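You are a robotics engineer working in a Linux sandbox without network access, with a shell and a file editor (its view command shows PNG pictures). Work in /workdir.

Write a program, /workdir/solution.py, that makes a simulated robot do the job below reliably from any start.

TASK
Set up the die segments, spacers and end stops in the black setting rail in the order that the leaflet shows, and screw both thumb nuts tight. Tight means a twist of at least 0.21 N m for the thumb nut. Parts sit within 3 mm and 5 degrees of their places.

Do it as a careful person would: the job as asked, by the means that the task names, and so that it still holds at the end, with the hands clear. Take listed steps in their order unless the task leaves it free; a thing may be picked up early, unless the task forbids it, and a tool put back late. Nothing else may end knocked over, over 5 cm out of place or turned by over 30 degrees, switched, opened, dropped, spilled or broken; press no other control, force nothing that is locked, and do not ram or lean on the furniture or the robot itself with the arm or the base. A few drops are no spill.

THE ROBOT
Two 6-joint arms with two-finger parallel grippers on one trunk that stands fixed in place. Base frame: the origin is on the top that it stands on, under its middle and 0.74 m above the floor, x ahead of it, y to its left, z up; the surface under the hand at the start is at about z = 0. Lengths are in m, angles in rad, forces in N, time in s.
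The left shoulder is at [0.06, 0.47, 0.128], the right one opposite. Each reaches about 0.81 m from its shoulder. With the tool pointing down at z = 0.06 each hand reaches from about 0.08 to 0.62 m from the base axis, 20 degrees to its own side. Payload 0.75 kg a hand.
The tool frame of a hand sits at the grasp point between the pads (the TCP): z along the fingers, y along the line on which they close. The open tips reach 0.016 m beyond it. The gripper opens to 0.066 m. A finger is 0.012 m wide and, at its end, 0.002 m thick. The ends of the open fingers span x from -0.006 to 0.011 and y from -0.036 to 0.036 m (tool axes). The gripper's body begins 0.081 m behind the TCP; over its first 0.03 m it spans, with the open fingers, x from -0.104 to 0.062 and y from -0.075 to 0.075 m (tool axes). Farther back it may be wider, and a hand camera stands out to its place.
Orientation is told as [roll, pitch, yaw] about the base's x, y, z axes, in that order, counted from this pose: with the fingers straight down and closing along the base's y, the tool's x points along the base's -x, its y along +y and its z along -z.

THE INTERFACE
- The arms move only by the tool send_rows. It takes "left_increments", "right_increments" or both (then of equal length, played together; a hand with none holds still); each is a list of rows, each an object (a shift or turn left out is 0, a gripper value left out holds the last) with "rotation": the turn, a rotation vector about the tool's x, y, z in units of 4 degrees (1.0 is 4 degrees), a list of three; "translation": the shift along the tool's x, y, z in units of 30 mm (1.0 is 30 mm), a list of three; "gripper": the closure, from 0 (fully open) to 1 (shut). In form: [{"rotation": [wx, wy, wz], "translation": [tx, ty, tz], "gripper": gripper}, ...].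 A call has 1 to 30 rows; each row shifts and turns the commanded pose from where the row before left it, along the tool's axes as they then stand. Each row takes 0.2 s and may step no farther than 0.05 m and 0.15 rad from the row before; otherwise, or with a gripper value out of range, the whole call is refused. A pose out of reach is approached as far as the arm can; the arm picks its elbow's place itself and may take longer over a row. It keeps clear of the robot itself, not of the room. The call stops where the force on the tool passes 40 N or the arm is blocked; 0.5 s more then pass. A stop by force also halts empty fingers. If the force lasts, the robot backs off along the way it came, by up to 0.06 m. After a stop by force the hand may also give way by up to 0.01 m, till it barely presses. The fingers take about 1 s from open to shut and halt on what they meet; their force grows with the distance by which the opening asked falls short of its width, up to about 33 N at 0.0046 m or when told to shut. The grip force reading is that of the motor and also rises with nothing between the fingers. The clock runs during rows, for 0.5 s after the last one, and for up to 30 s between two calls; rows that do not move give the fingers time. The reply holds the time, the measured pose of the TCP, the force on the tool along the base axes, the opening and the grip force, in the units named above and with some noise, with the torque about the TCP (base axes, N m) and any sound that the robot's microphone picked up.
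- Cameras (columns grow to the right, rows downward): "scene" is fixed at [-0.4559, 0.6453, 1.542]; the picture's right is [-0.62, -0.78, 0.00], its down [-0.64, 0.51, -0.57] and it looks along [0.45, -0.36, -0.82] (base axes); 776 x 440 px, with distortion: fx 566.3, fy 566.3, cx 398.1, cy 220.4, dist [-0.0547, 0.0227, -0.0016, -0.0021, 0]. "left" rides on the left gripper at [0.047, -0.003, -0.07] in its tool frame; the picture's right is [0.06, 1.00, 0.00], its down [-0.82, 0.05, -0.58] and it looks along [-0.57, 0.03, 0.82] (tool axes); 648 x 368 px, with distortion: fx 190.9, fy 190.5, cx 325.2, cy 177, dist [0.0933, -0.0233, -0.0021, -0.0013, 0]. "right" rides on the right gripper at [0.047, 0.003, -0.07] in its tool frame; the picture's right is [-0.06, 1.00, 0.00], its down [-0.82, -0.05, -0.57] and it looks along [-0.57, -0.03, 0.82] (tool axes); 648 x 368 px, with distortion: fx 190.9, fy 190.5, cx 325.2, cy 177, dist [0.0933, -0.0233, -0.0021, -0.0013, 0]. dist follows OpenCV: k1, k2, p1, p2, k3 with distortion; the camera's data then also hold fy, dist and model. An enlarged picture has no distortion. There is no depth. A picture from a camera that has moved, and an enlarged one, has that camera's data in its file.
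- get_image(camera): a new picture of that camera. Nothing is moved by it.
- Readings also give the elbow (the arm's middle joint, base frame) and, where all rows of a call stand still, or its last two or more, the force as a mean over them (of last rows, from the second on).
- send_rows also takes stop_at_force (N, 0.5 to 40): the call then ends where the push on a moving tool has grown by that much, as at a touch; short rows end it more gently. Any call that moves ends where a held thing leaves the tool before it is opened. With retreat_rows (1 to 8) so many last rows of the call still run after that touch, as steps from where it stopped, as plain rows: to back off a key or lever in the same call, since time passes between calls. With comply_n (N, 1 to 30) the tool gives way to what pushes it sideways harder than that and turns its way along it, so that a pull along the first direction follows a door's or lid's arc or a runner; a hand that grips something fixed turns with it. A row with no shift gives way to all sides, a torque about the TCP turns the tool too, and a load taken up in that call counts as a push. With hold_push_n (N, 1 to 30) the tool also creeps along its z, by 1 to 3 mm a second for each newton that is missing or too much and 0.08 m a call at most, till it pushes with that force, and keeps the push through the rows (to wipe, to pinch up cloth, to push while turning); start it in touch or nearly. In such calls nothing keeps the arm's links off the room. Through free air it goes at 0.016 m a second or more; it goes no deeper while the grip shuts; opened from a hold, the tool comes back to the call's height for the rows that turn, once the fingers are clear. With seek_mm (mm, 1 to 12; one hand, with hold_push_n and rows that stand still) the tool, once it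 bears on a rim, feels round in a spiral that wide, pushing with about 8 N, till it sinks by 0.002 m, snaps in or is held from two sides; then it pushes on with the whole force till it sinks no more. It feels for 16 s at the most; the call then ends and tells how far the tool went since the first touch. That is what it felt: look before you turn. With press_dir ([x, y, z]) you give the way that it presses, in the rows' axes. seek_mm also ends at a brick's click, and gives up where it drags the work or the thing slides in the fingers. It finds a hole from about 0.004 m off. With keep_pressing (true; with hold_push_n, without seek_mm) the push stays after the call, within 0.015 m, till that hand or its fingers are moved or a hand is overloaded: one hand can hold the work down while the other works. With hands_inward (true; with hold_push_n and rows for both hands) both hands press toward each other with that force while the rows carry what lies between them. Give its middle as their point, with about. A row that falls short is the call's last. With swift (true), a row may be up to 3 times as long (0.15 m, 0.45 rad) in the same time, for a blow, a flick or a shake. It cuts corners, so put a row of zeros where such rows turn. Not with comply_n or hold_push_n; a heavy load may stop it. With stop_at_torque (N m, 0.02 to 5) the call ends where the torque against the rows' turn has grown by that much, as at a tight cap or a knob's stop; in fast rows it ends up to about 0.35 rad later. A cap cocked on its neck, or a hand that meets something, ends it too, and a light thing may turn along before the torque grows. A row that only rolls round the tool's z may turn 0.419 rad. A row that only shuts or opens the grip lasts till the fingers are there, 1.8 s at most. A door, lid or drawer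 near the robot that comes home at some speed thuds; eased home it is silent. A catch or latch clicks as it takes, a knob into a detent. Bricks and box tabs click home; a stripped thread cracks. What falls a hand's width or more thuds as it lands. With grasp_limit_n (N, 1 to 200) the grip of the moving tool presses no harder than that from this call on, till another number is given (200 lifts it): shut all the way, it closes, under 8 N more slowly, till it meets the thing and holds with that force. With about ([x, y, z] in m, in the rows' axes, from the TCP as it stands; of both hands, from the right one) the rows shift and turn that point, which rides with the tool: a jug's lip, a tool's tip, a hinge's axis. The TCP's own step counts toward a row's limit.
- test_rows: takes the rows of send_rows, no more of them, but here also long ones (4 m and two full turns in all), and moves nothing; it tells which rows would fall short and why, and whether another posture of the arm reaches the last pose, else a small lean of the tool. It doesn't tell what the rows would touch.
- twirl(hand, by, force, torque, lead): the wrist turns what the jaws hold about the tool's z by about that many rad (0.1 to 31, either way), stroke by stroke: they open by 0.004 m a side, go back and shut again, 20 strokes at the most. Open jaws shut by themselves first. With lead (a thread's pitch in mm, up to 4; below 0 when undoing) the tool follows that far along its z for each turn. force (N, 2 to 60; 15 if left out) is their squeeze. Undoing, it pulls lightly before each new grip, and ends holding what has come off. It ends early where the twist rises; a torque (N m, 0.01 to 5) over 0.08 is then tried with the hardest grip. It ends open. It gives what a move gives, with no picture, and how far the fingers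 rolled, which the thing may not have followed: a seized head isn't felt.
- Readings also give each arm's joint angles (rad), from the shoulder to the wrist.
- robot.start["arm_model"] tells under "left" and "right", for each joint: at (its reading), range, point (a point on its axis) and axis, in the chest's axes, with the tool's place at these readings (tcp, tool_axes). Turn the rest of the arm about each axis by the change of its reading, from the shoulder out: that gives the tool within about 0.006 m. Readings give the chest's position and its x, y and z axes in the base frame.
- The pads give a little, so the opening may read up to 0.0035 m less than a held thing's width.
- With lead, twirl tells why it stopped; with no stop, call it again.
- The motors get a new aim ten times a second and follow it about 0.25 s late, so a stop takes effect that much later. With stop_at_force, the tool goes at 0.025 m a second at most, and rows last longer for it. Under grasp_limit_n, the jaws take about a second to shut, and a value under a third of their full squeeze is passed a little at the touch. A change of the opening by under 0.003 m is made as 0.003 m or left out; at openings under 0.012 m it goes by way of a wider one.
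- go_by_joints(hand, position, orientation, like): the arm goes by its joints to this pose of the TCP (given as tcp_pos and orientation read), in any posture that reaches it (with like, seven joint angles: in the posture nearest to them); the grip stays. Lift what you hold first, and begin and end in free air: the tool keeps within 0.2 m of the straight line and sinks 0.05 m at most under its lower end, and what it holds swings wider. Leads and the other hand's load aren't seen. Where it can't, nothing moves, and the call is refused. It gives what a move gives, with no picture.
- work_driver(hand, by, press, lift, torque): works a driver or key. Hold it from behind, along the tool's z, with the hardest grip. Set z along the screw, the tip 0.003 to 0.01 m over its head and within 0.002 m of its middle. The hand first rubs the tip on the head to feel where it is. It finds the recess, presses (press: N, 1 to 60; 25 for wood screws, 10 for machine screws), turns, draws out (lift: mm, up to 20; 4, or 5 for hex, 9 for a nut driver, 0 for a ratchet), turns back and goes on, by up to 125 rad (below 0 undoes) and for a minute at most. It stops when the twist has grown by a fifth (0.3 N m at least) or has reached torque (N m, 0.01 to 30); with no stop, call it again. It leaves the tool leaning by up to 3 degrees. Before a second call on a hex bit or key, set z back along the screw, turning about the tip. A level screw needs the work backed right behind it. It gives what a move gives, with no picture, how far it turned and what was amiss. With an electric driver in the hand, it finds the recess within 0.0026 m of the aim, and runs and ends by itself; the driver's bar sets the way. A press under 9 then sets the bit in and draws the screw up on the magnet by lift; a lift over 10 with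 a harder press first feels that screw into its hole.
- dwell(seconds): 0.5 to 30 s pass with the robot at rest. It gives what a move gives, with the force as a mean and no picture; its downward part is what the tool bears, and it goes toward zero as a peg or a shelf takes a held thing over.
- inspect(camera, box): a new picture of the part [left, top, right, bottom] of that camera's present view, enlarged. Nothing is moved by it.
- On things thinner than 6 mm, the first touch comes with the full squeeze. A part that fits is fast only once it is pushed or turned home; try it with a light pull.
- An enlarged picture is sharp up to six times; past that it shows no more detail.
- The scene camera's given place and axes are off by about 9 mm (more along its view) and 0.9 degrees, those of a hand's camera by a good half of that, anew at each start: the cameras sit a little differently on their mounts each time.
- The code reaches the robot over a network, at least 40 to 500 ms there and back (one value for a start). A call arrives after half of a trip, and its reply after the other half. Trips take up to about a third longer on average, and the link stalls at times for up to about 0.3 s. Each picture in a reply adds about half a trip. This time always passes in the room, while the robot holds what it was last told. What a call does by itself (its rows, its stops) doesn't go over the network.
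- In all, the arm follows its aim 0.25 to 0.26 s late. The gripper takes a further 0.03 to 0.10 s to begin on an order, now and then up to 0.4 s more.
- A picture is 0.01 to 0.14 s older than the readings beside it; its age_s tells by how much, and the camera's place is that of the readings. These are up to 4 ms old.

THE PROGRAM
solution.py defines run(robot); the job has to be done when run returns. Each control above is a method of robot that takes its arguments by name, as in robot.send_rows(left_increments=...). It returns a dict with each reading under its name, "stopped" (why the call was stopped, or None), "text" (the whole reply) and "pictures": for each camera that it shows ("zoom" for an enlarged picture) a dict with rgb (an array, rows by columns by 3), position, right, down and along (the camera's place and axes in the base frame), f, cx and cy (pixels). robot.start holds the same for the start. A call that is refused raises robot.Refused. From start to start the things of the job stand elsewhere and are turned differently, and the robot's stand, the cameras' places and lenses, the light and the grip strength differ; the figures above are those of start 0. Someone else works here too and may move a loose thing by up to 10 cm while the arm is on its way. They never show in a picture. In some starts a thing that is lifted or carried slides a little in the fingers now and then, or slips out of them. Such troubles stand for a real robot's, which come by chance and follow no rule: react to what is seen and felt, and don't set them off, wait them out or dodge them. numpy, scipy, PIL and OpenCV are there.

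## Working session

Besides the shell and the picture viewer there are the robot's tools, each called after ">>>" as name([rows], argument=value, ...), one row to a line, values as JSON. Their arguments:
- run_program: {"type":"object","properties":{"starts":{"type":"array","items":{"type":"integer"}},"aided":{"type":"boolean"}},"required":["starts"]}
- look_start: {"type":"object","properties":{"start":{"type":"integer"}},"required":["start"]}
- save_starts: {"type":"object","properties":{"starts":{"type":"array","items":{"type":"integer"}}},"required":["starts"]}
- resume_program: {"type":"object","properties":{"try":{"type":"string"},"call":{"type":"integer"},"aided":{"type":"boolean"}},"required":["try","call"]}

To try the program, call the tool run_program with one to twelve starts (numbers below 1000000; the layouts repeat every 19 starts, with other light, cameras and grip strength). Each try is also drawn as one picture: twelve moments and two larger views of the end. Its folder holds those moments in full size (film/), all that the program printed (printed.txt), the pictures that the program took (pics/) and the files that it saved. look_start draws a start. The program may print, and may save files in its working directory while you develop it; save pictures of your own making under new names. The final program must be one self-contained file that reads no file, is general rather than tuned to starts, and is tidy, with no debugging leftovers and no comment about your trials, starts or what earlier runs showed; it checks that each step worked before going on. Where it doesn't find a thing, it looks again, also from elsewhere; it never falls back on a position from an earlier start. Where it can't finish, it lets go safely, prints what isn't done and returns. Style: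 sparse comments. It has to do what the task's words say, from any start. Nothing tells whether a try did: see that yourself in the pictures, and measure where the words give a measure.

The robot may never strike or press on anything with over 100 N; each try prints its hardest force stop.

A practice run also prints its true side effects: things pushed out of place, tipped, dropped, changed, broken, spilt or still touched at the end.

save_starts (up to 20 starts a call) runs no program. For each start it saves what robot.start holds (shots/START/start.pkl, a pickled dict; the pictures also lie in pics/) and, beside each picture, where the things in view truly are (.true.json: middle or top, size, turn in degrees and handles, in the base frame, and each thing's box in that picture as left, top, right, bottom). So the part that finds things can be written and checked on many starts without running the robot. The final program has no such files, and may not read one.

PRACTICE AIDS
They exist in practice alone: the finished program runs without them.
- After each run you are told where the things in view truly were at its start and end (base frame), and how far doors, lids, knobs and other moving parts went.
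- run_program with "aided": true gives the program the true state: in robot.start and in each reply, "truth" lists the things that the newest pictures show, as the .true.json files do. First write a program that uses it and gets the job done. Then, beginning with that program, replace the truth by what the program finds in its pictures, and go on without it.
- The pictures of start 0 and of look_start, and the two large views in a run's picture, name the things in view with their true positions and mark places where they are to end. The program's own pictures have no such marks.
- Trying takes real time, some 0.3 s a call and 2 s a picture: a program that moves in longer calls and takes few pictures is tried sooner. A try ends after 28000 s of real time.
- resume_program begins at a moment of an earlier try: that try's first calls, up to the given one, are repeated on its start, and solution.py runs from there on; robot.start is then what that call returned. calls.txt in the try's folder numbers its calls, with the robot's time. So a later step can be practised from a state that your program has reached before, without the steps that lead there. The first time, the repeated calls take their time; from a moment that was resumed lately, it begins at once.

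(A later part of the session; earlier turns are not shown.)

```bash
cd /workdir && cat w/src/c_vision.py
```

```text
# ---------------------------------------------------------------- pictures and edge fitting

class View:
    """An undistorted picture, its camera's pose T and the robot's own bodies in its way."""

    def __init__(self, picture):
        self.rgb, self.f = picture["rgb"], picture["f"]
        self.centre = np.array([picture["cx"], picture["cy"]]) - 0.5
        self.size = np.array(self.rgb.shape[1::-1])
        self.valid = None
        if "dist" in picture:
            old, new = (np.array([[self.f, 0, self.centre[0]], [0, fy, self.centre[1]], [0, 0, 1]])
                        for fy in (picture["fy"], self.f))
            source = cv2.initUndistortRectifyMap(old, np.array(picture["dist"]), None, new,
                                                 self.rgb.shape[1::-1], cv2.CV_32FC2)[0]
            self.rgb = cv2.remap(self.rgb, source, None, cv2.INTER_CUBIC, borderMode=cv2.BORDER_REPLICATE)
            self.valid = ((source > 2) & (source < self.size - 3)).all(2)
        axes = np.array([picture["right"], picture["down"], picture["along"]]).T
        self.read = pose(1000 * np.array(picture["position"]), Rotation.from_matrix(axes).as_matrix())
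        self.T, self.q, self.table, self.screens = self.read, None, None, []

    @property
    def eye(self):
        return self.T[:3, 3]

    def project(self, points):
        local = (points - self.eye) @ self.T[:3, :3]
        return local[..., :2] / np.maximum(local[..., 2:], 1) * self.f + self.centre

    def sees(self, points, bodies=()):
        uv = self.project(points)
        seen = ((uv > 3) & (uv < self.size - 4)).all(1) & (norm(uv - self.centre) < 1.6 * self.f)
        if self.valid is not None:
            seen[seen] = self.valid[tuple(uv[seen, ::-1].astype(int).T)]
        for body in (*self.screens, *bodies):
            seen[seen] = ~body.hides(self.eye, points[seen])
        return seen

    def tones(self, blur=0.7):
        return cv2.GaussianBlur(cv2.LUT(self.rgb, TONE_CURVE), (0, 0), blur)

    def table_colour(self):
        pixels = self.rgb[::4, ::4].reshape(-1, 3).astype(np.float32)
        r, g, b = pixels.T
        wood = (r > 70) & (g < r) & (g > 0.72 * r) & (b < 0.9 * g) & (b > 0.55 * g)
        return np.median(pixels[wood], 0) if wood.mean() > 0.08 else None


TONE_CURVE = 16 * np.sqrt(np.arange(256, dtype=np.float32) + 4)


def pick(image, uv):
    return cv2.remap(image, uv.astype(np.float32), None, cv2.INTER_LINEAR, borderMode=cv2.BORDER_REPLICATE)


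def points_along(lines, counts):
    line = np.repeat(np.arange(len(lines)), counts)
    share = (np.arange(counts.sum()) - np.repeat(np.cumsum(counts) - counts, counts) + 0.5) / counts[line]
    ways = lines[line, 1] - lines[line, 0]
    return lines[line, 0] + share[:, None] * ways, unit(ways)


def edge_points(view, body, others, spacing):
    """Visible points on the body's edges, their pixels and the edges' normals in the picture."""
    lines = at(body.T, body.shape.lines_from(at(inv(body.T), view.eye)))
    lengths = norm(lines[:, 1] - lines[:, 0]) * view.f / norm(lines.mean(1) - view.eye)
    points, ways = points_along(lines, np.minimum(lengths / spacing + 0.8, 250).astype(int))
    seen = view.sees(points, [body, *others])
    points, uv = points[seen], view.project(points[seen])
    tangents = unit(view.project(points + 0.1 * ways[seen]) - uv)
    return points, uv, tangents[:, ::-1] * (-1, 1)


def edges_across(tones, uv, normals, reach):
    """Offsets and strengths of the four strongest edges on each normal."""
    steps = np.arange(-reach - 1, reach + 2)
    line = uv[:, None] + steps[:, None] * normals[:, None]
    profile = sum(pick(tones, line + side * normals[:, None, ::-1] * (1, -1)) for side in (-1.5, 0, 1.5)) / 3
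    slope = np.sqrt((np.diff(profile, axis=1) ** 2).mean(2))
    before, here, after = slope[:, :-2], slope[:, 1:-1], slope[:, 2:]
    strength = np.where((here >= before) & (here > after) & (here > 2.5), here, 0)
    offset = steps[1:-2] + 0.5 + 0.5 * (before - after) / np.minimum(before + after - 2 * here, -1e-6)
    best = np.argsort(-strength, 1)[:, :4]
    strength, offset = np.take_along_axis(strength, best, 1), np.take_along_axis(offset, best, 1)
    return np.where(strength > 0.15 * strength[:, :1], offset, 1e3), strength


class Fit(Body):
    """A shape's pose refined on the edges in some views.

    slack holds the pose's expected error (three shifts and three turns about the pivot, along
    the given axes), reaches the shrinking search widths in mm."""

    def __init__(self, shape, T, views, others, slack, reaches, pivot=None, axes=np.eye(3)):
        super().__init__(shape, T)
        pivot = self.middle if pivot is None else pivot
        anchor = at(inv(T), pivot)
        frame = np.kron(np.eye(2), axes)
        prior = frame @ np.diag(np.array(slack, float) ** -2) @ frame.T
        tones = [view.tones() for view in views]
        self.count, self.support, self.information = 0, 0.0, np.zeros((6, 6))
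        for reach in reaches:
            found = [self._search(view, tone, others, reach) for view, tone in zip(views, tones)]
            found = [entry for entry in found if entry]
            for softness in np.geomspace(0.6, 0.25, 4) if found else ():
                centre = at(self.T, anchor)
                rows, misses, weights, hits = map(np.concatenate, zip(*(
                    self._linearise(centre, softness, *entry) for entry in found)))
                self.information = rows.T @ (rows * weights[:, None])
                pull = rows.T @ (weights * misses) + prior @ np.r_[centre - pivot, rotvec(self.T @ inv(T))]
                self.T = nudge(self.T, -np.linalg.solve(self.information + prior, pull), centre)
                self.count, self.support = len(hits), hits.mean()

    def _search(self, view, tones, others, reach):
        points, uv, normals = edge_points(view, self, others, 5 if view.valid is not None else 8)
        if len(points) < 4:
            return None
        width = int(np.clip(np.ceil(reach * view.f / np.median(norm(points - view.eye))), 2, 40))
        return view, at(inv(self.T), points), uv, normals, width, *edges_across(tones, uv, normals, width)

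    def _linearise(self, centre, softness, view, local, uv, normals, width, offsets, strengths):
        points = at(self.T, local)
        misses = ((view.project(points) - uv) * normals).sum(1)[:, None] - offsets
        nearest = np.arange(len(uv)), np.abs(misses).argmin(1)
        misses, strengths = misses[nearest], strengths[nearest]
        seen = (points - view.eye) @ view.T[:3, :3]
        slopes = np.c_[normals, -(normals * seen[:, :2]).sum(1) / seen[:, 2]] * view.f / seen[:, 2:]
        slopes = slopes @ view.T[:3, :3].T
        scale = max(softness * width, 0.5)
        weights = np.minimum(strengths / 12, 1) / (1 + (misses / scale) ** 2) ** 2 / (2 * scale) ** 2
        hits = (np.abs(misses) < np.maximum(0.7, 0.3 * view.f / seen[:, 2])) * np.clip(strengths / 6, 0, 1)
        return np.c_[slopes, np.cross(points - centre, slopes)], misses, weights, hits


def best_poses(body, moves, views, blur, count=1):
    """The body's poses after those of the rigid moves that lay its edges best on the views'."""
    score = np.zeros(len(moves))
    for view in views:
        points, _, normals = edge_points(view, body, (), 12)
        if len(points) < 4:
            continue
        tones = view.tones(blur)
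        gx, gy = cv2.Sobel(tones, -1, 1, 0) / 8, cv2.Sobel(tones, -1, 0, 1) / 8
        field = np.dstack([(gx * gx - gy * gy).mean(2), (2 * gx * gy).mean(2)])
        field /= (gx * gx + gy * gy).mean(2)[..., None] + 30 / blur ** 2
        wanted = np.c_[normals[:, 0] ** 2 - normals[:, 1] ** 2, 2 * normals.prod(1)]
        for i in range(0, len(moves), 500):
            some = moves[i:i + 500]
            moved = points @ some[:, :3, :3].transpose(0, 2, 1) + some[:, None, :3, 3]
            score[i:i + 500] += (pick(field, view.project(moved)) * wanted).sum((1, 2))
    return [moves[i] @ body.T for i in np.argsort(-score)[:count]]


def paints(rgb, table):
    """Masks of the pixels' paints, judged against the table's colour."""
    r, g, b = np.moveaxis((rgb.astype(np.float32) + 2) / table * np.float32([1, 0.86, 0.66]), -1, 0)
    top = np.maximum(np.maximum(r, g), b)
    masks = {
        "table": (r > 0.5) & (abs(g / r - 0.86) < 0.07) & (abs(b / r - 0.65) < 0.11),
        "yellow": (r > 0.25) & (g > 0.58 * r) & (g < 1.02 * r) & (b < 0.58 * g),
        "orange": (r > 0.3) & (g <= 0.58 * r) & (b < 0.5 * r),
        "green": (g > 0.12) & (g > 1.1 * r) & (g > 1.25 * b),
        "blue": (b > 0.15) & (b > 1.35 * r) & (b > 1.3 * g),
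    }
    masks["dark"] = (top < 0.45) & ~np.any([masks[name] for name in (*COLOURS, "orange")], 0)
    return masks


def fixture_guesses(view):
    """Likely poses of the rail, from matching its and the racks' footprint in a plan view."""
    cell = 5.0
    xs, ys = np.arange(-100, 800, cell), np.arange(-800, 800, cell)
    plan = lattice(xs, ys, [20.0])
    pixels = lattice(np.arange(view.size[1]), np.arange(view.size[0]))[:, ::-1]
    rays = at(view.T, 300 * np.c_[(pixels - view.centre) / view.f, np.ones(len(pixels))])
    clutter = np.where(paints(view.rgb, view.table)["table"], -1, 1) * view.sees(rays).reshape(view.size[::-1])
    templates = []
    for yaw in np.arange(-120, -59, 3) * DEG:
        x, y, _ = np.abs(lattice(np.arange(-64, 65), np.arange(-100, 101), [0]) * cell @ turn(z=yaw)).T
        gap = np.minimum(np.maximum(x - 190, y - 26), np.maximum(abs(x - 345) - 125, y - 68))
        weight = ((gap < 0) * 2.0 - (gap < 30)) * np.where(x < 230, 2, 1)
        templates.append((yaw, weight.reshape(129, 201).astype(np.float32)))
    guesses = []
    for tilt in lattice(*[np.arange(-6, 7, 3) * DEG] * 2, [0]):
        error = nudge(np.eye(4), np.r_[0, 0, 0, tilt], view.eye)
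        top = pick(clutter.astype(np.float32), view.project(at(error, plan)).reshape(len(xs), len(ys), 2))
        matches = []
        for yaw, template in templates:
            _, score, _, (j, i) = cv2.minMaxLoc(cv2.matchTemplate(top, template, cv2.TM_CCORR))
            matches.append((score, error @ pose((xs[i + 64], ys[j + 100], 0), turn(z=yaw))))
        guesses.append(max(matches, key=lambda match: match[0]))
    return [T for _, T in sorted(guesses, key=lambda guess: -guess[0])[:6]]


def fit_fixture(view, T, wobble):
    """Fits rail and racks in a view whose direction may be off by the wobble."""
    turns = lattice(*[spread(-wobble, wobble, 0.012)] * 3)
    moves = np.array([nudge(np.eye(4), np.r_[0, 0, 0, w], view.eye) for w in turns])
    T = best_poses(Body(FIXTURE, T), moves, [view], 1.5)[0]
    return Fit(FIXTURE, T, [view], (), [15] * 3 + [0.1] * 3, (10, 7, 4, 2, 1), view.eye)
```

```bash
cd /workdir && cat w/src/e_arm.py w/src/g_cal.py
```

```text
# ---------------------------------------------------------------- the arms

UPPER_ARM, FOREARM, HAND = np.array([59.55, 0, 300]), 300.0, 199.7
DOWN = np.diag([-1.0, 1, -1])
JOINT_LOW = np.array([-2.6, -1.6, 0.1, -2.6, 0.3, -2.9])
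JOINT_HIGH = np.array([2.6, 1.18, 2.95, 2.6, 2.12, 2.9])
FULL_OPENING = 66.0
UPPER_LINK = Shape("upper arm").box((-30, 30), (-45, 45), (0, 300)).box((-30, 90), (-45, 45), (260, 335))
LOWER_LINK = Shape("forearm").box((-30, 30), (-40, 40), (0, 320))
PALM = Shape("palm").box((-40, 40), (-78, 78), (-125, -60)).box((-108, 35), (-35, 35), (-220, -100))


def chain(q):
    """Frames of the upper arm, forearm and flange, from the shoulder."""
    upper = pose(R=rot(q[0] * EZ) @ rot(q[1] * EY))
    lower = upper @ pose(UPPER_ARM, rot(q[2] * EY))
    wrist = lower @ pose(FOREARM * EZ, rot(q[3] * EZ) @ rot(q[4] * EY) @ rot(q[5] * EZ))
    return upper, lower, wrist @ pose(HAND * EZ)


def unchain(T):
    """Joint angles for a flange pose; out of reach, the elbow comes out straight."""
    wrist = T[:3, 3] - HAND * T[:3, 2]
    upper, span = norm(UPPER_ARM), norm(wrist)
    heading, lean = np.arctan2(wrist[1], wrist[0]), np.arctan2(norm(wrist[:2]), wrist[2])
    back, ahead = np.arccos(np.clip([(upper ** 2 + span ** 2 - FOREARM ** 2) / (2 * upper * span),
                                     (FOREARM ** 2 + span ** 2 - upper ** 2) / (2 * FOREARM * span)], -1, 1))
    shoulder = lean - back - np.arctan2(UPPER_ARM[0], UPPER_ARM[2])
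    M = (rot(heading * EZ) @ rot((lean + ahead) * EY)).T @ T[:3, :3]
    return np.array([heading, shoulder, lean + ahead - shoulder, np.arctan2(M[1, 2], M[0, 2]),
                     np.arccos(np.clip(M[2, 2], -1, 1)), np.arctan2(M[2, 1], -M[2, 0])])


class Calibration:
    """Where an arm truly is: base pose, joint offsets, wrist sag, camera mount and fingers."""

    SLACK = np.r_[[40] * 3, 0.007, 0.007, 0.1, 0.01, 0.007, 0.007, 0.05, 0.05, 0.02,
                  [6] * 3, [0.01] * 3, 0.002, 0.002, [0.5] * 3]

    def __init__(self, base, mount):
        self.base0, self.mount0 = base, mount
        self.camera_in_tool = mount
        self.sightings = []
        self._adopt(np.zeros(len(self.SLACK)))

    def _adopt(self, x):
        self.x = x
        self.base = nudge(self.base0, x[:6], self.base0[:3, 3])
        self.mount = nudge(self.mount0, x[12:18], self.mount0[:3, 3])

    def rebase(self, base):
        self.base0 = base
        self._adopt(self.x)

    def _bend(self, q):
        slope = q[1] + q[2]
        roll = np.sin(slope) * np.sin(q[3]) * np.sin(q[4])
        pitch = np.sin(slope) * np.cos(q[3]) * np.cos(q[4]) + np.cos(slope) * np.sin(q[4])
        return self.x[6:12] + (0, 0, 0, self.x[18] * roll, self.x[19] * pitch, 0)

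    def _stretch(self, upper, lower):
        return pose(self.x[20] * upper[:3, 2] + self.x[21] * lower[:3, 2] + self.x[22] * upper[:3, 1])

    def flange(self, q):
        upper, lower, flange = chain(q + self._bend(q))
        return self.base @ self._stretch(upper, lower) @ flange

    def camera(self, q):
        return self.flange(q) @ self.mount

    def tool(self, q):
        return self.camera(q) @ inv(self.camera_in_tool)

    def joints(self, tool):
        flange = inv(self.base) @ tool @ self.camera_in_tool @ inv(self.mount)
        q = unchain(inv(self._stretch(*chain(unchain(flange))[:2])) @ flange)
        return q - self._bend(q - self.x[6:12])

    def add(self, view, fit):
        floor = np.diag([0.25 ** 2] * 3 + [0.001 ** 2] * 3)
        covariance = np.linalg.inv(fit.information + 1e-6 * np.eye(6)) + floor
        self.sightings.append((view.q, inv(fit.T) @ view.T, np.linalg.cholesky(np.linalg.inv(covariance)).T))

    def solve(self):
        qs, seen, weights = map(np.array, zip(*self.sightings))

        def misses(scaled):
            self._adopt(scaled * self.SLACK)
            cameras = np.array([self.camera(q) for q in qs])
            turns = rotvec(cameras[:, :3, :3] @ seen[:, :3, :3].transpose(0, 2, 1))
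            errors = (weights @ np.c_[cameras[:, :3, 3] - seen[:, :3, 3], turns][..., None])[..., 0]
            return np.r_[(errors / (1 + (errors ** 2).sum(1, keepdims=True) / 25) ** 0.25).ravel(), scaled]

        best = least_squares(misses, self.x / self.SLACK, method="lm", ftol=1e-4).x
        return norm(misses(best)[:-len(best)].reshape(-1, 6))


class Friction:
    """Learns by how much each joint's command has to lead it, either way."""

    def __init__(self):
        self.trim = np.zeros((6, 2))
        self.doubt = np.tile(np.diag([0.004 ** 2, 0.003 ** 2]), (6, 1, 1))

    def lead(self, q, way):
        load = max(5.1 * np.sin(q[1] + 0.2) + 3.5 * np.sin(q[1] + q[2]), 0)
        middle = np.array([0, 0.002 - 0.0018 * load, 0, 0, 0, 0]) + self.trim[:, 0]
        half = np.array([0.0025, 0.006 + 0.0018 * load, 0.01, 0.004, 0.004, 0.003]) + self.trim[:, 1]
        return middle + way * np.maximum(half, 0.001)

    def forget(self, middle, half=0.0):
        self.doubt = self.doubt + np.diag([middle ** 2, half ** 2])

    def learn(self, way, shortfall):
        for j in np.flatnonzero(np.abs(way) > 0.9):
            row = np.array([1, way[j]])
            gain = self.doubt[j] @ row / (row @ self.doubt[j] @ row + 0.0025 ** 2)
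            self.trim[j] += gain * np.clip(shortfall[j], -0.04, 0.04)
            self.doubt[j] -= np.outer(gain, row @ self.doubt[j])


class Arm:
    def __init__(self, robot, side):
        self.robot, self.side = robot, side
        self.sign = 1 if side == "left" else -1
        start = robot.start
        self.shoulder = pose(1000 * np.add(start["chest position"], start["arm_model"][side]["point"][1]))
        self.other = None
        self.friction = Friction()
        self.note(start)
        self.command = self.read
        view = View(start["pictures"][side])
        self.lens, self.table = start["pictures"][side], view.table_colour()
        self.cal = Calibration(self.shoulder, inv(self.read) @ view.read)

    def note(self, reply):
        side = self.side
        if side + "_tcp_pos" in reply:
            self.read = pose(1000 * np.array(reply[side + "_tcp_pos"]), turn(*reply[side + "_orientation"]) @ DOWN)
            self.q = unchain(inv(self.shoulder) @ self.read)
            self.opening = 1000 * reply[side + "_gripper_width"]
            self.force = np.array(reply[side + "_wrist_force"])

    def call(self, control, **arguments):
        reply = getattr(self.robot, control)(**arguments)
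        self.note(reply)
        self.other.note(reply)
        return reply

    @property
    def tool(self):
        return self.cal.tool(self.q)

    @property
    def base(self):
        return self.cal.base[:3, 3]

    def reach(self, tool):
        """Joint angles for the tool pose, or None where the arm would be at a limit."""
        q = self.cal.joints(tool)
        return q if (q > JOINT_LOW).all() and (q < JOINT_HIGH).all() and q[2] > 0.5 else None

    def bodies(self):
        upper, lower, _ = chain(self.q)
        return [Body(UPPER_LINK, self.cal.base @ upper), Body(LOWER_LINK, self.cal.base @ lower),
                Body(PALM, self.tool), Body(make_fingers(round(self.opening)), self.tool, 3)]

    def restart(self):
        """After a stop, or a move that was not made of rows, rows count from the measured pose."""
        self.command = self.read
        self.friction.trim[:, 0] = 0
        self.friction.forget(0.006)

    def play(self, commands, rest=0, grip=None, **options):
        """Sends the arm through these joint angles; tells why it stopped, if it did."""
        rows = []
        for q in commands:
            goal = self.shoulder @ chain(q)[2]
            step = apart(goal, self.command)
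            count = int(max(norm(step[:3]) / 48, norm(step[3:]) / 0.145)) + 1
            for _ in range(count):
                shift, spin = step.reshape(2, 3) / count @ self.command[:3, :3]
                rows.append({"translation": (shift / 30).tolist(), "rotation": (spin / (4 * DEG)).tolist()})
                self.command = nudge(self.command, step / count, self.command[:3, 3])
            self.command = goal
        if grip is not None:
            rows = rows or [{}]
            rows[0]["gripper"] = float(np.clip(1 - grip / FULL_OPENING, 0, 1))
        rows += [{"translation": [0, 0, 0]}] * rest
        for i in range(0, len(rows), 30):
            reply = self.call("send_rows", **{self.side + "_increments": rows[i:i + 30]}, **options)
            if reply["stopped"] or "out of reach" in reply["text"]:
                self.restart()
                return reply["stopped"] or "out of reach"
        return None

    def follow(self, path, rest=0, free=True, **options):
        """Moves along joint goals, leading each joint by its friction."""
        commands, last = [], self.q
        for q in path:
            way = np.clip((q - last) / 0.0015, -1, 1)
            commands.append(q + self.friction.lead(q, way))
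            last = q
        travelled = min(np.abs(last - self.q).max(), 1)
        self.friction.forget(0.0007 + 0.003 * travelled, 0.0005 + 0.002 * travelled)
        stopped = self.play(commands, rest, **options)
        if free and not stopped:
            self.friction.learn(way, last - self.q)
        return stopped

    def swing(self, goal, pace=40.0, **options):
        """Moves through free air, round the arm's base and without winding up the wrist."""
        ends = []
        for q in (self.q, goal):
            T = chain(q)[2]
            back = rot(-q[0] * EZ)
            ends.append(np.r_[back @ T[:3, 3], back @ T[:3, 2], q[0], q[5]])

        def between(share):
            state = ends[0] + share * (ends[1] - ends[0])
            z = unit(state[3:6])
            x = unit(np.cross(EY, z))
            q = unchain(pose(R=rot(state[6] * EZ)) @ pose(state[:3], np.c_[x, np.cross(z, x), z]))
            return np.r_[q[:5], state[7]]

        knots = [chain(between(share))[2] for share in np.linspace(0, 1, 7)]
        steps = np.array([apart(b, a) for a, b in zip(knots, knots[1:])])
        count = int(max(norm(steps[:, :3]).sum() / pace, norm(steps[:, 3:]).sum() / 0.125)) + 1
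        speeds = np.r_[0.4, np.ones(count - 1), 0.5, 0.15]
        stopped = self.follow([between(share) for share in np.cumsum(speeds) / speeds.sum()], 1, **options)
        if stopped:
            raise Failed(f"the {self.side} arm was stopped: {stopped}")

    def glide(self, tool, pace=12.0, **options):
        """Moves the tool in a straight line."""
        start = self.tool
        step = apart(tool, start)
        count = int(max(norm(step[:3]) / pace, norm(step[3:]) / 0.08)) + 1
        path = [self.cal.joints(nudge(start, step * (i + 1) / count, start[:3, 3])) for i in range(count)]
        return self.follow(path, int(count > 1), **options)

    def settle(self, tool, point=(0, 0, 0), across=0.6, height=1.5, tries=8, free=True):
        """Corrects until a point that rides with the tool is where the pose puts it."""
        for attempt in range(tries + 1):
            now = self.tool
            miss = at(tool, point) - at(now, point)
            good = norm(miss[:2]) < across * (1 + 0.1 * attempt) and abs(miss[2]) < height
            if good and norm(rotvec(tool @ inv(now))) < 1.2 * DEG:
                break
            if attempt == tries or self.glide(tool, free=free):
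                break
        return miss

    def photo(self, target=None, radius=50.0):
        """A picture of the hand's camera, enlarged round the target if there is one."""
        if target is None:
            view = View(self.call("get_image", camera=self.side)["pictures"][self.side])
            colour = view.table_colour()
            self.table = self.table if colour is None else colour
        else:
            lens = self.lens
            local = at(inv(self.cal.camera(self.q)), target + radius * sphere(30))
            flat = np.clip(local[:, :2] / np.maximum(local[:, 2:], 10), (-1.5, -1), (1.5, 1))
            flat *= 1 + np.polyval([lens["dist"][1], lens["dist"][0], 0], (flat ** 2).sum(1))[:, None]
            uv, size = flat * lens["f"] + (lens["cx"], lens["cy"]), np.array(lens["rgb"].shape[1::-1])
            low = np.clip(uv.min(0), 0, size - 40)
            box = [int(v) for v in (*low, *np.clip(uv.max(0), low + 40, size))]
            view = View(self.call("inspect", camera=self.side, box=box)["pictures"]["zoom"])
        view.q = unchain(inv(self.shoulder) @ view.read @ inv(self.cal.mount0))
        view.table = self.table
        self.register(view)
        return view

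    def register(self, view):
        view.T = self.cal.camera(view.q)
        view.screens = [Body(make_fingers(round(self.opening)), self.cal.tool(view.q), 1.0),
                        Body(UPPER_LINK, self.cal.base @ chain(view.q)[0]), *self.other.bodies()]

    def find_fingers(self, views):
        """Measures where the camera sits relative to the open fingers."""
        fingers = make_fingers(FULL_OPENING)
        for view in views:
            view.T, view.screens = self.cal.mount0, []
        shifts = np.array([pose(p) for p in lattice(*[spread(-16, 16, 1.6)] * 2, spread(-15, 15, 3))])
        guesses = best_poses(Body(fingers, pose(4 * EX)), shifts, views, 3.0, 3)
        fit = max((Fit(fingers, T, views, (), [10] * 3 + [0.01] * 3, (3, 1.5, 0.7, 0.4)) for T in guesses),
                  key=lambda fit: fit.support)
        self.cal.camera_in_tool = inv(fit.T) @ self.cal.mount0
        return fit.support


# ---------------------------------------------------------------- calibration

# Hand poses of the left arm, in the robot's axes: x from the rail, y, z, and roll, pitch, yaw in degrees.
SURVEY = [(-60, 70, 190, -10, -25, -10), (-10, 110, 180, -15, 10, -100), (-150, 90, 180, 0, 15, -70),
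          (-130, 230, 150, 10, -20, 15), (20, 230, 190, 0, -15, 40), (-110, 330, 200, -15, 10, 50),
          (-20, 300, 140, 10, 20, -110), (50, 380, 200, 15, 10, -150), (40, 520, 180, -10, -15, -95),
          (-80, 500, 220, 0, 0, -25)]
PARK = (-40, 590, 230, 0, 0, -10)


def station(arm, rail_x, x, y, z, roll, pitch, yaw):
    """Joint angles for a pose given for the left arm in the robot's axes, mirrored for the right."""
    s = arm.sign
    T = pose((max(rail_x + x, 170), s * y, z), turn(s * roll * DEG, pitch * DEG, s * yaw * DEG) @ DOWN)
    while (q := unchain(inv(arm.shoulder) @ T))[2] < 0.6:
        T = pose(10 * unit(arm.shoulder[:3, 3] - T[:3, 3]) * (1, 1, 0)) @ T
    return q


def finger_photo(arm):
    return arm.photo(at(arm.tool, (0, 0, 12)), 30)


def find_rail(arm):
    """Puts the arm's base roughly into the rail's frame; gives the views that it took of the fingers."""
    finger_views = []
    for x, y in ((280, 190), (220, 240), (340, 240), (260, 320)):
        arm.swing(station(arm, 0, x, y, 285, 0, 0, 0), grip=FULL_OPENING)
        finger_views.append(finger_photo(arm))
        arm.find_fingers(finger_views)
        view = arm.photo()
        view.screens = view.screens[:1]
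        if view.table is None:
            continue
        fit = max((fit_fixture(view, T, 0.04) for T in fixture_guesses(view)), key=lambda fit: fit.support)
        if fit.support > 0.4 and fit.count > 300:
            heading = np.arctan2(fit.T[1, 0], fit.T[0, 0])
            level = turn(z=heading)
            rail = pose((view.eye - level @ at(inv(fit.T), view.eye)) * (1, 1, 0), level)
            arm.cal.rebase(inv(rail) @ arm.shoulder)
            arm.register(view)
            view.screens = view.screens[:1]
            arm.cal.add(view, fit_fixture(view, inv(rail) @ fit.T, 0.012))
            arm.cal.solve()
            return view, finger_views
    raise Failed("the setting rail was not found")


def calibrate(arm):
    """Looks over the arm's half of the table, refining its calibration; gives the views."""
    view, finger_views = find_rail(arm)
    views = [view]
    for number, place in enumerate(SURVEY):
        arm.swing(station(arm, (arm.shoulder @ inv(arm.cal.base))[0, 3], *place))
        views.append(arm.photo())
        views[-1].screens = views[-1].screens[:2]
        fit = fit_fixture(views[-1], np.eye(4), 0.06 if len(arm.cal.sightings) < 4 else 0.024)
        if fit.support > 0.35 and fit.count > 150:
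            arm.cal.add(views[-1], fit)
            arm.cal.solve()
        if number in (2, 5):
            finger_views.append(finger_photo(arm))
    if arm.find_fingers(finger_views) < 0.4 or (arm.cal.solve() < 8).sum() < 6:
        raise Failed(f"the {arm.side} arm could not be calibrated")
    arm.park = station(arm, (arm.shoulder @ inv(arm.cal.base))[0, 3], *PARK)
    arm.swing(arm.park)
    return views
```

```bash
cd /workdir && cat w/t_survey.py w/grid.py w/tr.py; grep -v '^$' runs/007_start0/printed.txt | head -60
```

```text
import pickle, time
def sight(arm,target,az,el,dist,roll_pref):
    d=np.array([np.cos(az)*np.cos(el),np.sin(az)*np.cos(el),np.sin(el)]); best=None
    cam=arm.cal.camera_in_tool[:3,3]; ray=unit(np.array([8,0,16])-cam)
    for yaw in np.arange(0,360,30)*DEG:
        R=turn(z=yaw)@DOWN; R=Rotation.align_vectors([-d],[R@ray])[0].as_matrix()@R
        T=pose(target+dist*d-R@cam,R); q=arm.reach(T)
        if q is None or T[2,3]<120 or T[1,3]>130: continue
        c=np.arccos(-R[2,2])*2+abs(q[5]-arm.q[5])*.5
        if norm((T[:3,3]-arm.base)[:2])<170: continue
        if best is None or c<best[0]: best=(c,q)
    return best
def run(robot):
    t0=time.time(); cv2.setNumThreads(1)
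    L,R=Arm(robot,'left'),Arm(robot,'right'); L.other=R; R.other=L
    truth={}
    def rec(d):
        for t in d.get('truth',[]): truth[t['name'],round(t['centre'][0]*50),round(t['centre'][1]*50)]=t
        return d
    oc=Arm.call; Arm.call=lambda s,c,**k: rec(oc(s,c,**k)); rec(robot.start)
    of=fit_fixture
    def ff(v,T,w):
        f=of(v,T,w); print('fx',f.count,round(f.support,2),np.round(apart(inv(f.T)@v.T,v.T)*[1,1,1,57,57,57],1)); return f
    globals()['fit_fixture']=ff
    R.swing(station(R,340,*PARK))
    V={}
    for a in (L,R):
        V[a]=calibrate(a); c=a.cal
        print(a.side,np.round(c.solve(),1),'\n x',np.round(c.x/c.SLACK,1),'\n tool in flange',np.round(apart(c.mount@inv(c.camera_in_tool),np.eye(4))*[1,1,1,57,57,57],2),'rail',np.round((a.shoulder@inv(c.base))[:3,3],1),time.time()-t0,time.process_time())
    for a in V:
        for v in V[a]: a.register(v)
    es=[t['centre'] for t in truth.values() if t['name']=='end stop']; W=inv(pose([round(es[0][0]*1000+42.5,-1),round((max(e[1] for e in es))*1000-442,-1),0],turn(z=-np.pi/2)))
    Z=[]
    if ZOOM:
      things=[at(W,np.array(t['centre'])*1000) for t in truth.values() if t['name']!='leaflet']; dirs=[[] for t in things]
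      for a in (L,R):
        mine=[i for i in np.argsort([p[0]*a.sign for p in things]) if norm(things[i]-a.base)<=norm(things[i]-a.other.base)]
        for i in mine:
            while len(dirs[i])<3:
                o=[]
                for az in np.arange(0,360,45)*DEG:
                    for el in (50*DEG,70*DEG):
                        d=np.array([np.cos(az)*np.cos(el),np.sin(az)*np.cos(el),np.sin(el)])
                        if any(d@e>np.cos(32*DEG) for e in dirs[i]): continue
                        b=sight(a,things[i],az,el,230,0)
                        if b: o.append((b[0]+el+np.abs(b[1]-a.q)[:3].sum(),b[1]))
                if not o: break
                a.swing(min(o,key=lambda b:b[0])[1]); w=a.photo(); V[a].append(w); n=len(dirs[i])
                for k in mine:
                    d=w.eye-things[k]
                    if len(dirs[k])<3 and norm(d)<330 and all(unit(d)@e<np.cos(28*DEG) for e in dirs[k]) and w.sees(things[k]+32*sphere(20)).mean()>.9:
                        dirs[k].append(unit(d)); Z.append(a.photo(things[k],48))
                if len(dirs[i])==n: break
        a.swing(a.park)
    def pk(v): return dict(rgb=cv2.imencode('.png',v.rgb)[1],f=v.f,centre=v.centre,size=v.size,wide=v.valid is not None,T=v.T,q=v.q,table=v.table,screens=[(b.shape.name,b.T,b.margin) for b in v.screens])
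    pickle.dump(dict(W=W,truth=list(truth.values()),valid=V[L][0].valid,wide=[[pk(v) for v in V[a]] for a in V],zoom=[pk(v) for v in Z],cal=[a.cal.__dict__ for a in V]),open('survey.pkl','wb'))
    print(t0,time.time()-t0,time.process_time(),len(Z)); print('\n'*3000)
import sys,cv2,numpy as np
def grid(files,out,cols=2,rot=False,size=None):
    ims=[]
    for f in files:
        im=cv2.imread(f) if isinstance(f,str) else f
        if rot: im=im[::-1,::-1].copy()
        if size: im=cv2.resize(im,size,interpolation=cv2.INTER_AREA)
        if isinstance(f,str): cv2.putText(im,f.split('/')[-1][:-4],(4,14),0,0.45,(0,0,255),1)
        ims.append(im)
    H=max(i.shape[0] for i in ims);W=max(i.shape[1] for i in ims)
    rows=(len(ims)+cols-1)//cols
    C=np.zeros((H*rows,W*cols,3),np.uint8)
    for k,i in enumerate(ims): C[k//cols*H:k//cols*H+i.shape[0],k%cols*W:k%cols*W+i.shape[1]]=i
    cv2.imwrite(out,C)
if __name__=='__main__':
    a=sys.argv[1:]; rot='-r' in a; a=[x for x in a if x!='-r']
    size=None
    if '-h' in a: size=(388,220); a.remove('-h')
    grid(a[1:],'w/g.png',int(a[0]),rot,size)
import json,sys
def things(s):
    T={}
    for c in ('scene','left','right'):
        d=json.load(open(f'shots/{s}/pics/000_{c}.true.json'))
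        for t in d['things']:
            T[(t['name'],tuple(t['centre']))]=t
    return [T[k] for k in sorted(T)]
if __name__=='__main__':
  for s in range(20):
    T=things(s)
    print('==',s,len(T), ' | '.join(f"{t['name'].replace(' die segment','').replace('yellow','Y').replace('green','G').replace('blue','B').replace(' block','')} {t['centre'][0]*1000:.0f},{t['centre'][1]*1000:.0f},{t['centre'][2]*1000:.0f} y{t['yaw']:.0f}"+(f" T{t['tilt']}" if t.get('tilt') else '') for t in T))
fx 939 0.74 [-463.3 -308.5   12.2   -4.6    0.    90.3]
fx 950 0.57 [-472.7 -294.1    7.6   -7.4    0.5   89.9]
fx 941 0.78 [-4.611e+02 -3.121e+02  9.300e+00 -3.800e+00 -3.000e-01  9.040e+01]
fx 944 0.84 [-455.7 -318.8    3.3   -2.2   -0.7   90.7]
fx 952 0.65 [-474.8 -316.8    9.3   -4.8   -2.4   89.7]
fx 944 0.84 [-455.8 -317.2    4.1   -2.4   -0.5   90.7]
fx 946 0.84 [ 0.1  1.8  4.2 -1.2 -1.9  0. ]
fx 1135 0.67 [ 0.2 -1.8 -1.9  0.1 -0.6 -0.5]
fx 825 0.77 [ 1.5  2.1 -0.9 -0.5  0.   0. ]
fx 760 0.74 [ 0.5  0.3  0.4 -0.1 -0.1 -0. ]
fx 575 0.72 [-0.1 -0.9 -1.   0.2 -0.  -0. ]
fx 496 0.68 [-0.5  2.9  1.4 -0.7 -0.2  0. ]
fx 641 0.75 [ 0.8  0.4 -0.2 -0.1  0.2 -0.1]
fx 930 0.73 [-0.3  1.3  0.2 -0.2  0.  -0. ]
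fx 548 0.81 [ 2.5 -3.7  3.5  1.   0.6 -0.1]
fx 906 0.63 [ 0.1  0.6 -0.2 -0.1  0.1 -0.1]
fx 284 0.64 [ 0.6  0.1  0.2 -0.1  0.2 -0. ]
left [1.  0.7 0.9 0.5 1.3 1.7 0.9 0.9 2.3 0.9 0.8] 
 x [-0.   0.2  0.  -1.4 -0.1 -0.1 -0.  -0.6 -1.1 -0.4 -0.1 -0.6  0.6  0.8
  0.1  0.9  0.2 -0.4 -0.2 -0.1  0.4  0.5 -0.5] 
 tool in flange [ 3.28 -1.09  1.07  0.22 -0.06  0.63] rail [360.9 -34.1   1.5] 37.28013896942139 4.417089748
fx 1057 0.51 [-26.3  81.9   3.5  -2.3   7.1  90.8]
fx 1053 0.67 [-67.9  52.9   6.3  -1.1   1.4  90.3]
fx 1055 0.56 [-39.8  62.3  15.5  -1.4   3.8  90.8]
fx 1054 0.66 [-66.6  55.9   7.5  -1.4   1.8  90.3]
fx 1060 0.64 [-68.4  51.1   9.3  -0.8   1.4  90.4]
fx 1067 0.58 [-64.8  63.3   5.7  -1.8   3.1  90.4]
fx 1051 0.71 [-4.8 -0.8  6.3 -1.4 -0.2 -0.1]
fx 1155 0.6 [ 0.3  1.3 -1.  -0.3 -0.3  0.2]
fx 731 0.58 [ 8.7  0.7  0.9 -0.2  0.2 -0. ]
fx 771 0.62 [-1.1 -1.2 -1.2  0.3  0.   0. ]
fx 621 0.62 [-0.8 -2.4 -2.5  0.7  0.1  0.1]
fx 550 0.56 [-0.1  0.5  0.4  0.1  0.1 -0. ]
fx 687 0.61 [ 2.3  3.3  2.9 -1.   0.4  0.2]
fx 893 0.6 [ 4.3 -0.4  0.4 -0.2  0.5  0.1]
fx 660 0.7 [-3.2 -4.2  1.1  0.8 -0.6  0.1]
fx 1044 0.54 [-1.6 -0.2  2.1  0.1 -0.4  0. ]
fx 432 0.47 [-2.7  3.1  5.3 -0.9 -0.5 -0.2]
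right [1.6 1.4 1.6 1.1 2.6 1.3 3.1 4.2 2.5 0.9 1.7] 
 x [-0.2  0.1  0.  -0.8 -0.1 -0.2 -0.  -0.4 -0.1  0.1  0.4 -0.4  1.1  0.8
 -0.6 -0.3  0.7 -0.3  0.   0.1  0.5 -0.4 -0.1] 
 tool in flange [ 4.41  0.41 -0.26 -0.09  0.06 -0.19] rail [ 3.563e+02 -2.820e+01  1.000e-01] 74.71492123603821 8.096423033
1798103692.3112166 207.99898147583008 11.479170435 53
```

>>> run_program(starts=[4,8,10,12,14,16], aided=true)

```text
start 4: the program ran to its end; ended at 229 s after 169 calls; force stops 0; side effects: none; picture: runs/008_start4/film.png
truly, at the start (base frame, m): end stop middle [0.317, 0.412, 0.047], turned -90.0 degrees; long yellow die segment middle [0.41, 0.519, 0.031], turned 28.0 degrees; short yellow die segment middle [0.317, 0.349, 0.044], turned -90.0 degrees; middle yellow die segment middle [0.238, 0.409, 0.031], turned 94.0 degrees; spacer block middle [0.207, 0.173, 0.022], turned 128.0 degrees; middle blue die segment middle [0.413, 0.021, 0.031], turned -82.0 degrees; long blue die segment middle [0.467, 0.488, 0.031], turned 79.0 degrees; short blue die segment middle [0.402, 0.371, 0.044], turned -90.0 degrees; spacer block middle [0.36, -0.349, 0.026], turned 90.0 degrees; short green die segment middle [0.318, -0.408, 0.044], turned -90.0 degrees; middle green die segment middle [0.435, -0.168, 0.031], turned -166.0 degrees; long green die segment middle [0.237, -0.217, 0.031], turned 21.0 degrees; end stop middle [0.318, -0.472, 0.047], turned -90.0 degrees; thumb nut middle [0.29, -0.051, 0.009], turned 55.0 degrees; thumb nut middle [0.51, -0.399, 0.009], turned 13.0 degrees; leaflet middle [0.604, -0.115, 0.133], turned -95.0 degrees
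truly, at the end (base frame, m): end stop middle [0.317, 0.412, 0.047], turned -90.0 degrees; long yellow die segment middle [0.41, 0.519, 0.031], turned 28.0 degrees; short yellow die segment middle [0.317, 0.349, 0.044], turned -90.0 degrees; middle yellow die segment middle [0.238, 0.409, 0.031], turned 94.0 degrees; spacer block middle [0.207, 0.173, 0.022], turned 128.0 degrees; middle blue die segment middle [0.413, 0.021, 0.031], turned -82.0 degrees; long blue die segment middle [0.467, 0.488, 0.031], turned 79.0 degrees; short blue die segment middle [0.402, 0.371, 0.044], turned -90.0 degrees; spacer block middle [0.36, -0.349, 0.026], turned 90.0 degrees; short green die segment middle [0.318, -0.408, 0.044], turned -90.0 degrees; middle green die segment middle [0.435, -0.168, 0.031], turned -166.0 degrees; long green die segment middle [0.237, -0.217, 0.031], turned 21.0 degrees; end stop middle [0.318, -0.472, 0.047], turned -90.0 degrees; thumb nut middle [0.29, -0.051, 0.009], turned 55.0 degrees; longest green die segment middle [0.403, -0.46, 0.044], turned -90.0 degrees; longest blue die segment middle [0.403, -0.337, 0.044], turned -90.0 degrees

start 8: the program ran to its end; ended at 221 s after 158 calls; force stops 0; side effects: none; picture: runs/008_start8/film.png
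truly, at the start (base frame, m): end stop middle [0.317, 0.412, 0.047], turned -90.0 degrees; long yellow die segment middle [0.26, -0.085, 0.031], turned -109.0 degrees; short yellow die segment middle [0.317, 0.349, 0.044], turned -90.0 degrees; middle yellow die segment middle [0.314, 0.495, 0.031], turned 139.0 degrees; spacer block middle [0.356, 0.295, 0.028], turned 3.0 degrees; middle blue die segment middle [0.241, -0.284, 0.031], turned -6.0 degrees; long blue die segment middle [0.252, 0.286, 0.031], turned 12.0 degrees; short blue die segment middle [0.402, 0.371, 0.044], turned -90.0 degrees; spacer block middle [0.235, -0.215, 0.022], turned 151.0 degrees; short green die segment middle [0.318, -0.408, 0.044], turned -90.0 degrees; middle green die segment middle [0.171, -0.158, 0.031], turned -122.0 degrees; long green die segment middle [0.471, -0.038, 0.031], turned -147.0 degrees; end stop middle [0.318, -0.472, 0.047], turned -90.0 degrees; thumb nut middle [0.118, 0.111, 0.009], turned -54.0 degrees; thumb nut middle [0.201, -0.359, 0.009], turned 28.0 degrees; longest yellow die segment middle [0.402, 0.302, 0.044], turned -90.0 degrees
truly, at the end (base frame, m): end stop middle [0.317, 0.412, 0.047], turned -90.0 degrees; long yellow die segment middle [0.26, -0.085, 0.031], turned -109.0 degrees; short yellow die segment middle [0.317, 0.349, 0.044], turned -90.0 degrees; middle yellow die segment middle [0.314, 0.495, 0.031], turned 139.0 degrees; spacer block middle [0.356, 0.295, 0.028], turned 3.0 degrees; middle blue die segment middle [0.241, -0.284, 0.031], turned -6.0 degrees; long blue die segment middle [0.252, 0.286, 0.031], turned 12.0 degrees; short blue die segment middle [0.402, 0.371, 0.044], turned -90.0 degrees; spacer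 block middle [0.235, -0.215, 0.022], turned 151.0 degrees; short green die segment middle [0.318, -0.408, 0.044], turned -90.0 degrees; middle green die segment middle [0.171, -0.158, 0.031], turned -122.0 degrees; long green die segment middle [0.471, -0.038, 0.031], turned -147.0 degrees; end stop middle [0.318, -0.472, 0.047], turned -90.0 degrees; thumb nut middle [0.118, 0.111, 0.009], turned -54.0 degrees; thumb nut middle [0.201, -0.359, 0.009], turned 28.0 degrees; longest green die segment middle [0.403, -0.46, 0.044], turned -90.0 degrees

start 10: the program ran to its end; ended at 229 s after 168 calls; force stops 0; side effects: none; picture: runs/008_start10/film.png
truly, at the start (base frame, m): end stop middle [0.268, 0.462, 0.047], turned -90.0 degrees; long yellow die segment middle [0.265, 0.168, 0.031], turned 180.0 degrees; short yellow die segment middle [0.267, 0.399, 0.044], turned -90.0 degrees; middle yellow die segment middle [0.156, 0.256, 0.031], turned -14.0 degrees; spacer block middle [0.302, 0.52, 0.022], turned 48.0 degrees; middle blue die segment middle [0.116, -0.139, 0.031], turned 31.0 degrees; long blue die segment middle [0.377, -0.015, 0.031], turned 10.0 degrees; short blue die segment middle [0.353, 0.421, 0.044], turned -90.0 degrees; spacer block middle [0.137, -0.214, 0.022], turned 49.0 degrees; short green die segment middle [0.267, -0.358, 0.044], turned -90.0 degrees; middle green die segment middle [0.168, -0.152, 0.031], turned 27.0 degrees; long green die segment middle [0.413, -0.078, 0.013], turned -95.0 degrees; end stop middle [0.268, -0.422, 0.047], turned -90.0 degrees; thumb nut middle [0.171, 0.098, 0.009], turned -23.0 degrees; thumb nut middle [0.377, 0.173, 0.009], turned 16.0 degrees; longest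 blue die segment middle [0.353, -0.287, 0.044], turned -90.0 degrees
truly, at the end (base frame, m): end stop middle [0.268, 0.462, 0.047], turned -90.0 degrees; long yellow die segment middle [0.265, 0.168, 0.031], turned 180.0 degrees; short yellow die segment middle [0.267, 0.399, 0.044], turned -90.0 degrees; middle yellow die segment middle [0.156, 0.256, 0.031], turned -14.0 degrees; spacer block middle [0.302, 0.52, 0.022], turned 48.0 degrees; middle blue die segment middle [0.116, -0.139, 0.031], turned 31.0 degrees; long blue die segment middle [0.377, -0.015, 0.031], turned 10.0 degrees; short blue die segment middle [0.353, 0.421, 0.044], turned -90.0 degrees; spacer block middle [0.137, -0.214, 0.022], turned 49.0 degrees; short green die segment middle [0.267, -0.358, 0.044], turned -90.0 degrees; middle green die segment middle [0.168, -0.152, 0.031], turned 27.0 degrees; long green die segment middle [0.413, -0.078, 0.013], turned -95.0 degrees; end stop middle [0.268, -0.422, 0.047], turned -90.0 degrees; thumb nut middle [0.171, 0.098, 0.009], turned -23.0 degrees; thumb nut middle [0.377, 0.173, 0.009], turned 16.0 degrees; longest green die segment middle [0.353, -0.41, 0.044], turned -90.0 degrees

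start 12: the program ran to its end; ended at 190 s after 166 calls; force stops 0; side effects: none; picture: runs/008_start12/film.png
truly, at the start (base frame, m): end stop middle [0.317, 0.412, 0.047], turned -90.0 degrees; long yellow die segment middle [0.379, 0.508, 0.031], turned 148.0 degrees; short yellow die segment middle [0.317, 0.349, 0.044], turned -90.0 degrees; middle yellow die segment middle [0.272, -0.025, 0.031], turned -137.0 degrees; spacer block middle [0.237, 0.36, 0.022], turned -120.0 degrees; middle blue die segment middle [0.429, -0.063, 0.031], turned 93.0 degrees; long blue die segment middle [0.263, 0.089, 0.012], turned 90.0 degrees; short blue die segment middle [0.402, 0.371, 0.044], turned -90.0 degrees; spacer block middle [0.263, -0.172, 0.01], turned 73.0 degrees; short green die segment middle [0.318, -0.408, 0.044], turned -90.0 degrees; middle green die segment middle [0.267, -0.226, 0.031], turned 45.0 degrees; long green die segment middle [0.183, -0.014, 0.031], turned 127.0 degrees; end stop middle [0.318, -0.472, 0.047], turned -90.0 degrees; thumb nut middle [0.192, -0.139, 0.009], turned -111.0 degrees; thumb nut middle [0.261, -0.127, 0.009], turned -24.0 degrees; longest blue die segment middle [0.403, -0.337, 0.044], turned -90.0 degrees
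truly, at the end (base frame, m): end stop middle [0.317, 0.412, 0.047], turned -90.0 degrees; long yellow die segment middle [0.379, 0.508, 0.031], turned 148.0 degrees; short yellow die segment middle [0.317, 0.349, 0.044], turned -90.0 degrees; middle yellow die segment middle [0.272, -0.025, 0.031], turned -137.0 degrees; spacer block middle [0.237, 0.36, 0.022], turned -120.0 degrees; middle blue die segment middle [0.429, -0.063, 0.031], turned 93.0 degrees; long blue die segment middle [0.263, 0.089, 0.012], turned 90.0 degrees; short blue die segment middle [0.402, 0.371, 0.044], turned -90.0 degrees; spacer block middle [0.263, -0.172, 0.01], turned 73.0 degrees; short green die segment middle [0.318, -0.408, 0.044], turned -90.0 degrees; middle green die segment middle [0.267, -0.226, 0.031], turned 45.0 degrees; long green die segment middle [0.183, -0.014, 0.031], turned 127.0 degrees; end stop middle [0.318, -0.472, 0.047], turned -90.0 degrees; thumb nut middle [0.192, -0.139, 0.009], turned -111.0 degrees; thumb nut middle [0.261, -0.127, 0.009], turned -24.0 degrees; longest green die segment middle [0.403, -0.46, 0.044], turned -90.0 degrees

start 14: the program ran to its end; ended at 264 s after 171 calls; force stops 0; side effects: none; picture: runs/008_start14/film.png
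truly, at the start (base frame, m): end stop middle [0.267, 0.462, 0.047], turned -90.0 degrees; long yellow die segment middle [0.422, 0.04, 0.031], turned -178.0 degrees; short yellow die segment middle [0.267, 0.399, 0.044], turned -90.0 degrees; middle yellow die segment middle [0.423, 0.327, 0.031], turned -90.0 degrees; spacer block middle [0.165, 0.359, 0.022], turned -87.0 degrees; middle blue die segment middle [0.177, -0.123, 0.031], turned 159.0 degrees; long blue die segment middle [0.401, 0.163, 0.031], turned -16.0 degrees; short blue die segment middle [0.352, 0.421, 0.044], turned -90.0 degrees; spacer block middle [0.365, -0.174, 0.01], turned -123.0 degrees; short green die segment middle [0.268, -0.358, 0.044], turned -90.0 degrees; middle green die segment middle [0.163, -0.071, 0.031], turned -30.0 degrees; long green die segment middle [0.136, 0.06, 0.031], turned -15.0 degrees; end stop middle [0.268, -0.422, 0.047], turned -90.0 degrees; thumb nut middle [0.181, 0.158, 0.009], turned 127.0 degrees; thumb nut middle [0.239, -0.039, 0.009], turned -58.0 degrees; longest blue die segment middle [0.353, -0.287, 0.044], turned -90.0 degrees
truly, at the end (base frame, m): end stop middle [0.267, 0.462, 0.047], turned -90.0 degrees; long yellow die segment middle [0.422, 0.04, 0.031], turned -178.0 degrees; short yellow die segment middle [0.267, 0.399, 0.044], turned -90.0 degrees; middle yellow die segment middle [0.423, 0.327, 0.031], turned -90.0 degrees; spacer block middle [0.165, 0.359, 0.022], turned -87.0 degrees; middle blue die segment middle [0.177, -0.123, 0.031], turned 159.0 degrees; long blue die segment middle [0.401, 0.163, 0.031], turned -16.0 degrees; short blue die segment middle [0.352, 0.421, 0.044], turned -90.0 degrees; spacer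 block middle [0.365, -0.174, 0.01], turned -123.0 degrees; short green die segment middle [0.268, -0.358, 0.044], turned -90.0 degrees; middle green die segment middle [0.163, -0.071, 0.031], turned -30.0 degrees; long green die segment middle [0.136, 0.06, 0.031], turned -15.0 degrees; end stop middle [0.268, -0.422, 0.047], turned -90.0 degrees; thumb nut middle [0.181, 0.158, 0.009], turned 127.0 degrees; thumb nut middle [0.239, -0.039, 0.009], turned -58.0 degrees; longest green die segment middle [0.353, -0.41, 0.044], turned -90.0 degrees

start 16: the program ran to its end; ended at 211 s after 168 calls; force stops 0; side effects: none; picture: runs/008_start16/film.png
truly, at the start (base frame, m): end stop middle [0.218, 0.412, 0.047], turned -90.0 degrees; long yellow die segment middle [0.381, 0.385, 0.031], turned 124.0 degrees; short yellow die segment middle [0.217, 0.349, 0.044], turned -90.0 degrees; middle yellow die segment middle [0.33, 0.151, 0.031], turned -87.0 degrees; spacer block middle [0.263, 0.488, 0.022], turned 12.0 degrees; middle blue die segment middle [0.372, -0.199, 0.031], turned 25.0 degrees; long blue die segment middle [0.368, 0.07, 0.031], turned -18.0 degrees; short blue die segment middle [0.302, 0.371, 0.044], turned -90.0 degrees; spacer block middle [0.096, -0.359, 0.022], turned -97.0 degrees; short green die segment middle [0.218, -0.408, 0.044], turned -90.0 degrees; middle green die segment middle [0.145, -0.468, 0.054], turned 100.0 degrees; long green die segment middle [0.384, -0.136, 0.031], turned 2.0 degrees; end stop middle [0.218, -0.472, 0.047], turned -90.0 degrees; thumb nut middle [0.142, 0.001, 0.009], turned -5.0 degrees; thumb nut middle [0.201, -0.563, 0.009], turned 150.0 degrees; longest green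 die segment middle [0.303, -0.46, 0.044], turned -90.0 degrees
truly, at the end (base frame, m): end stop middle [0.218, 0.412, 0.047], turned -90.0 degrees; long yellow die segment middle [0.381, 0.385, 0.031], turned 124.0 degrees; short yellow die segment middle [0.217, 0.349, 0.044], turned -90.0 degrees; middle yellow die segment middle [0.33, 0.151, 0.031], turned -87.0 degrees; spacer block middle [0.263, 0.488, 0.022], turned 12.0 degrees; middle blue die segment middle [0.372, -0.199, 0.031], turned 25.0 degrees; long blue die segment middle [0.368, 0.07, 0.031], turned -18.0 degrees; short blue die segment middle [0.302, 0.371, 0.044], turned -90.0 degrees; spacer block middle [0.096, -0.359, 0.022], turned -97.0 degrees; short green die segment middle [0.218, -0.408, 0.044], turned -90.0 degrees; middle green die segment middle [0.151, -0.469, 0.054], turned 103.0 degrees; long green die segment middle [0.384, -0.136, 0.031], turned 2.0 degrees; end stop middle [0.218, -0.472, 0.047], turned -90.0 degrees; thumb nut middle [0.142, 0.001, 0.009], turned -5.0 degrees; thumb nut middle [0.201, -0.563, 0.009], turned 150.0 degrees; longest green die segment middle [0.303, -0.46, 0.044], turned -90.0 degrees
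```

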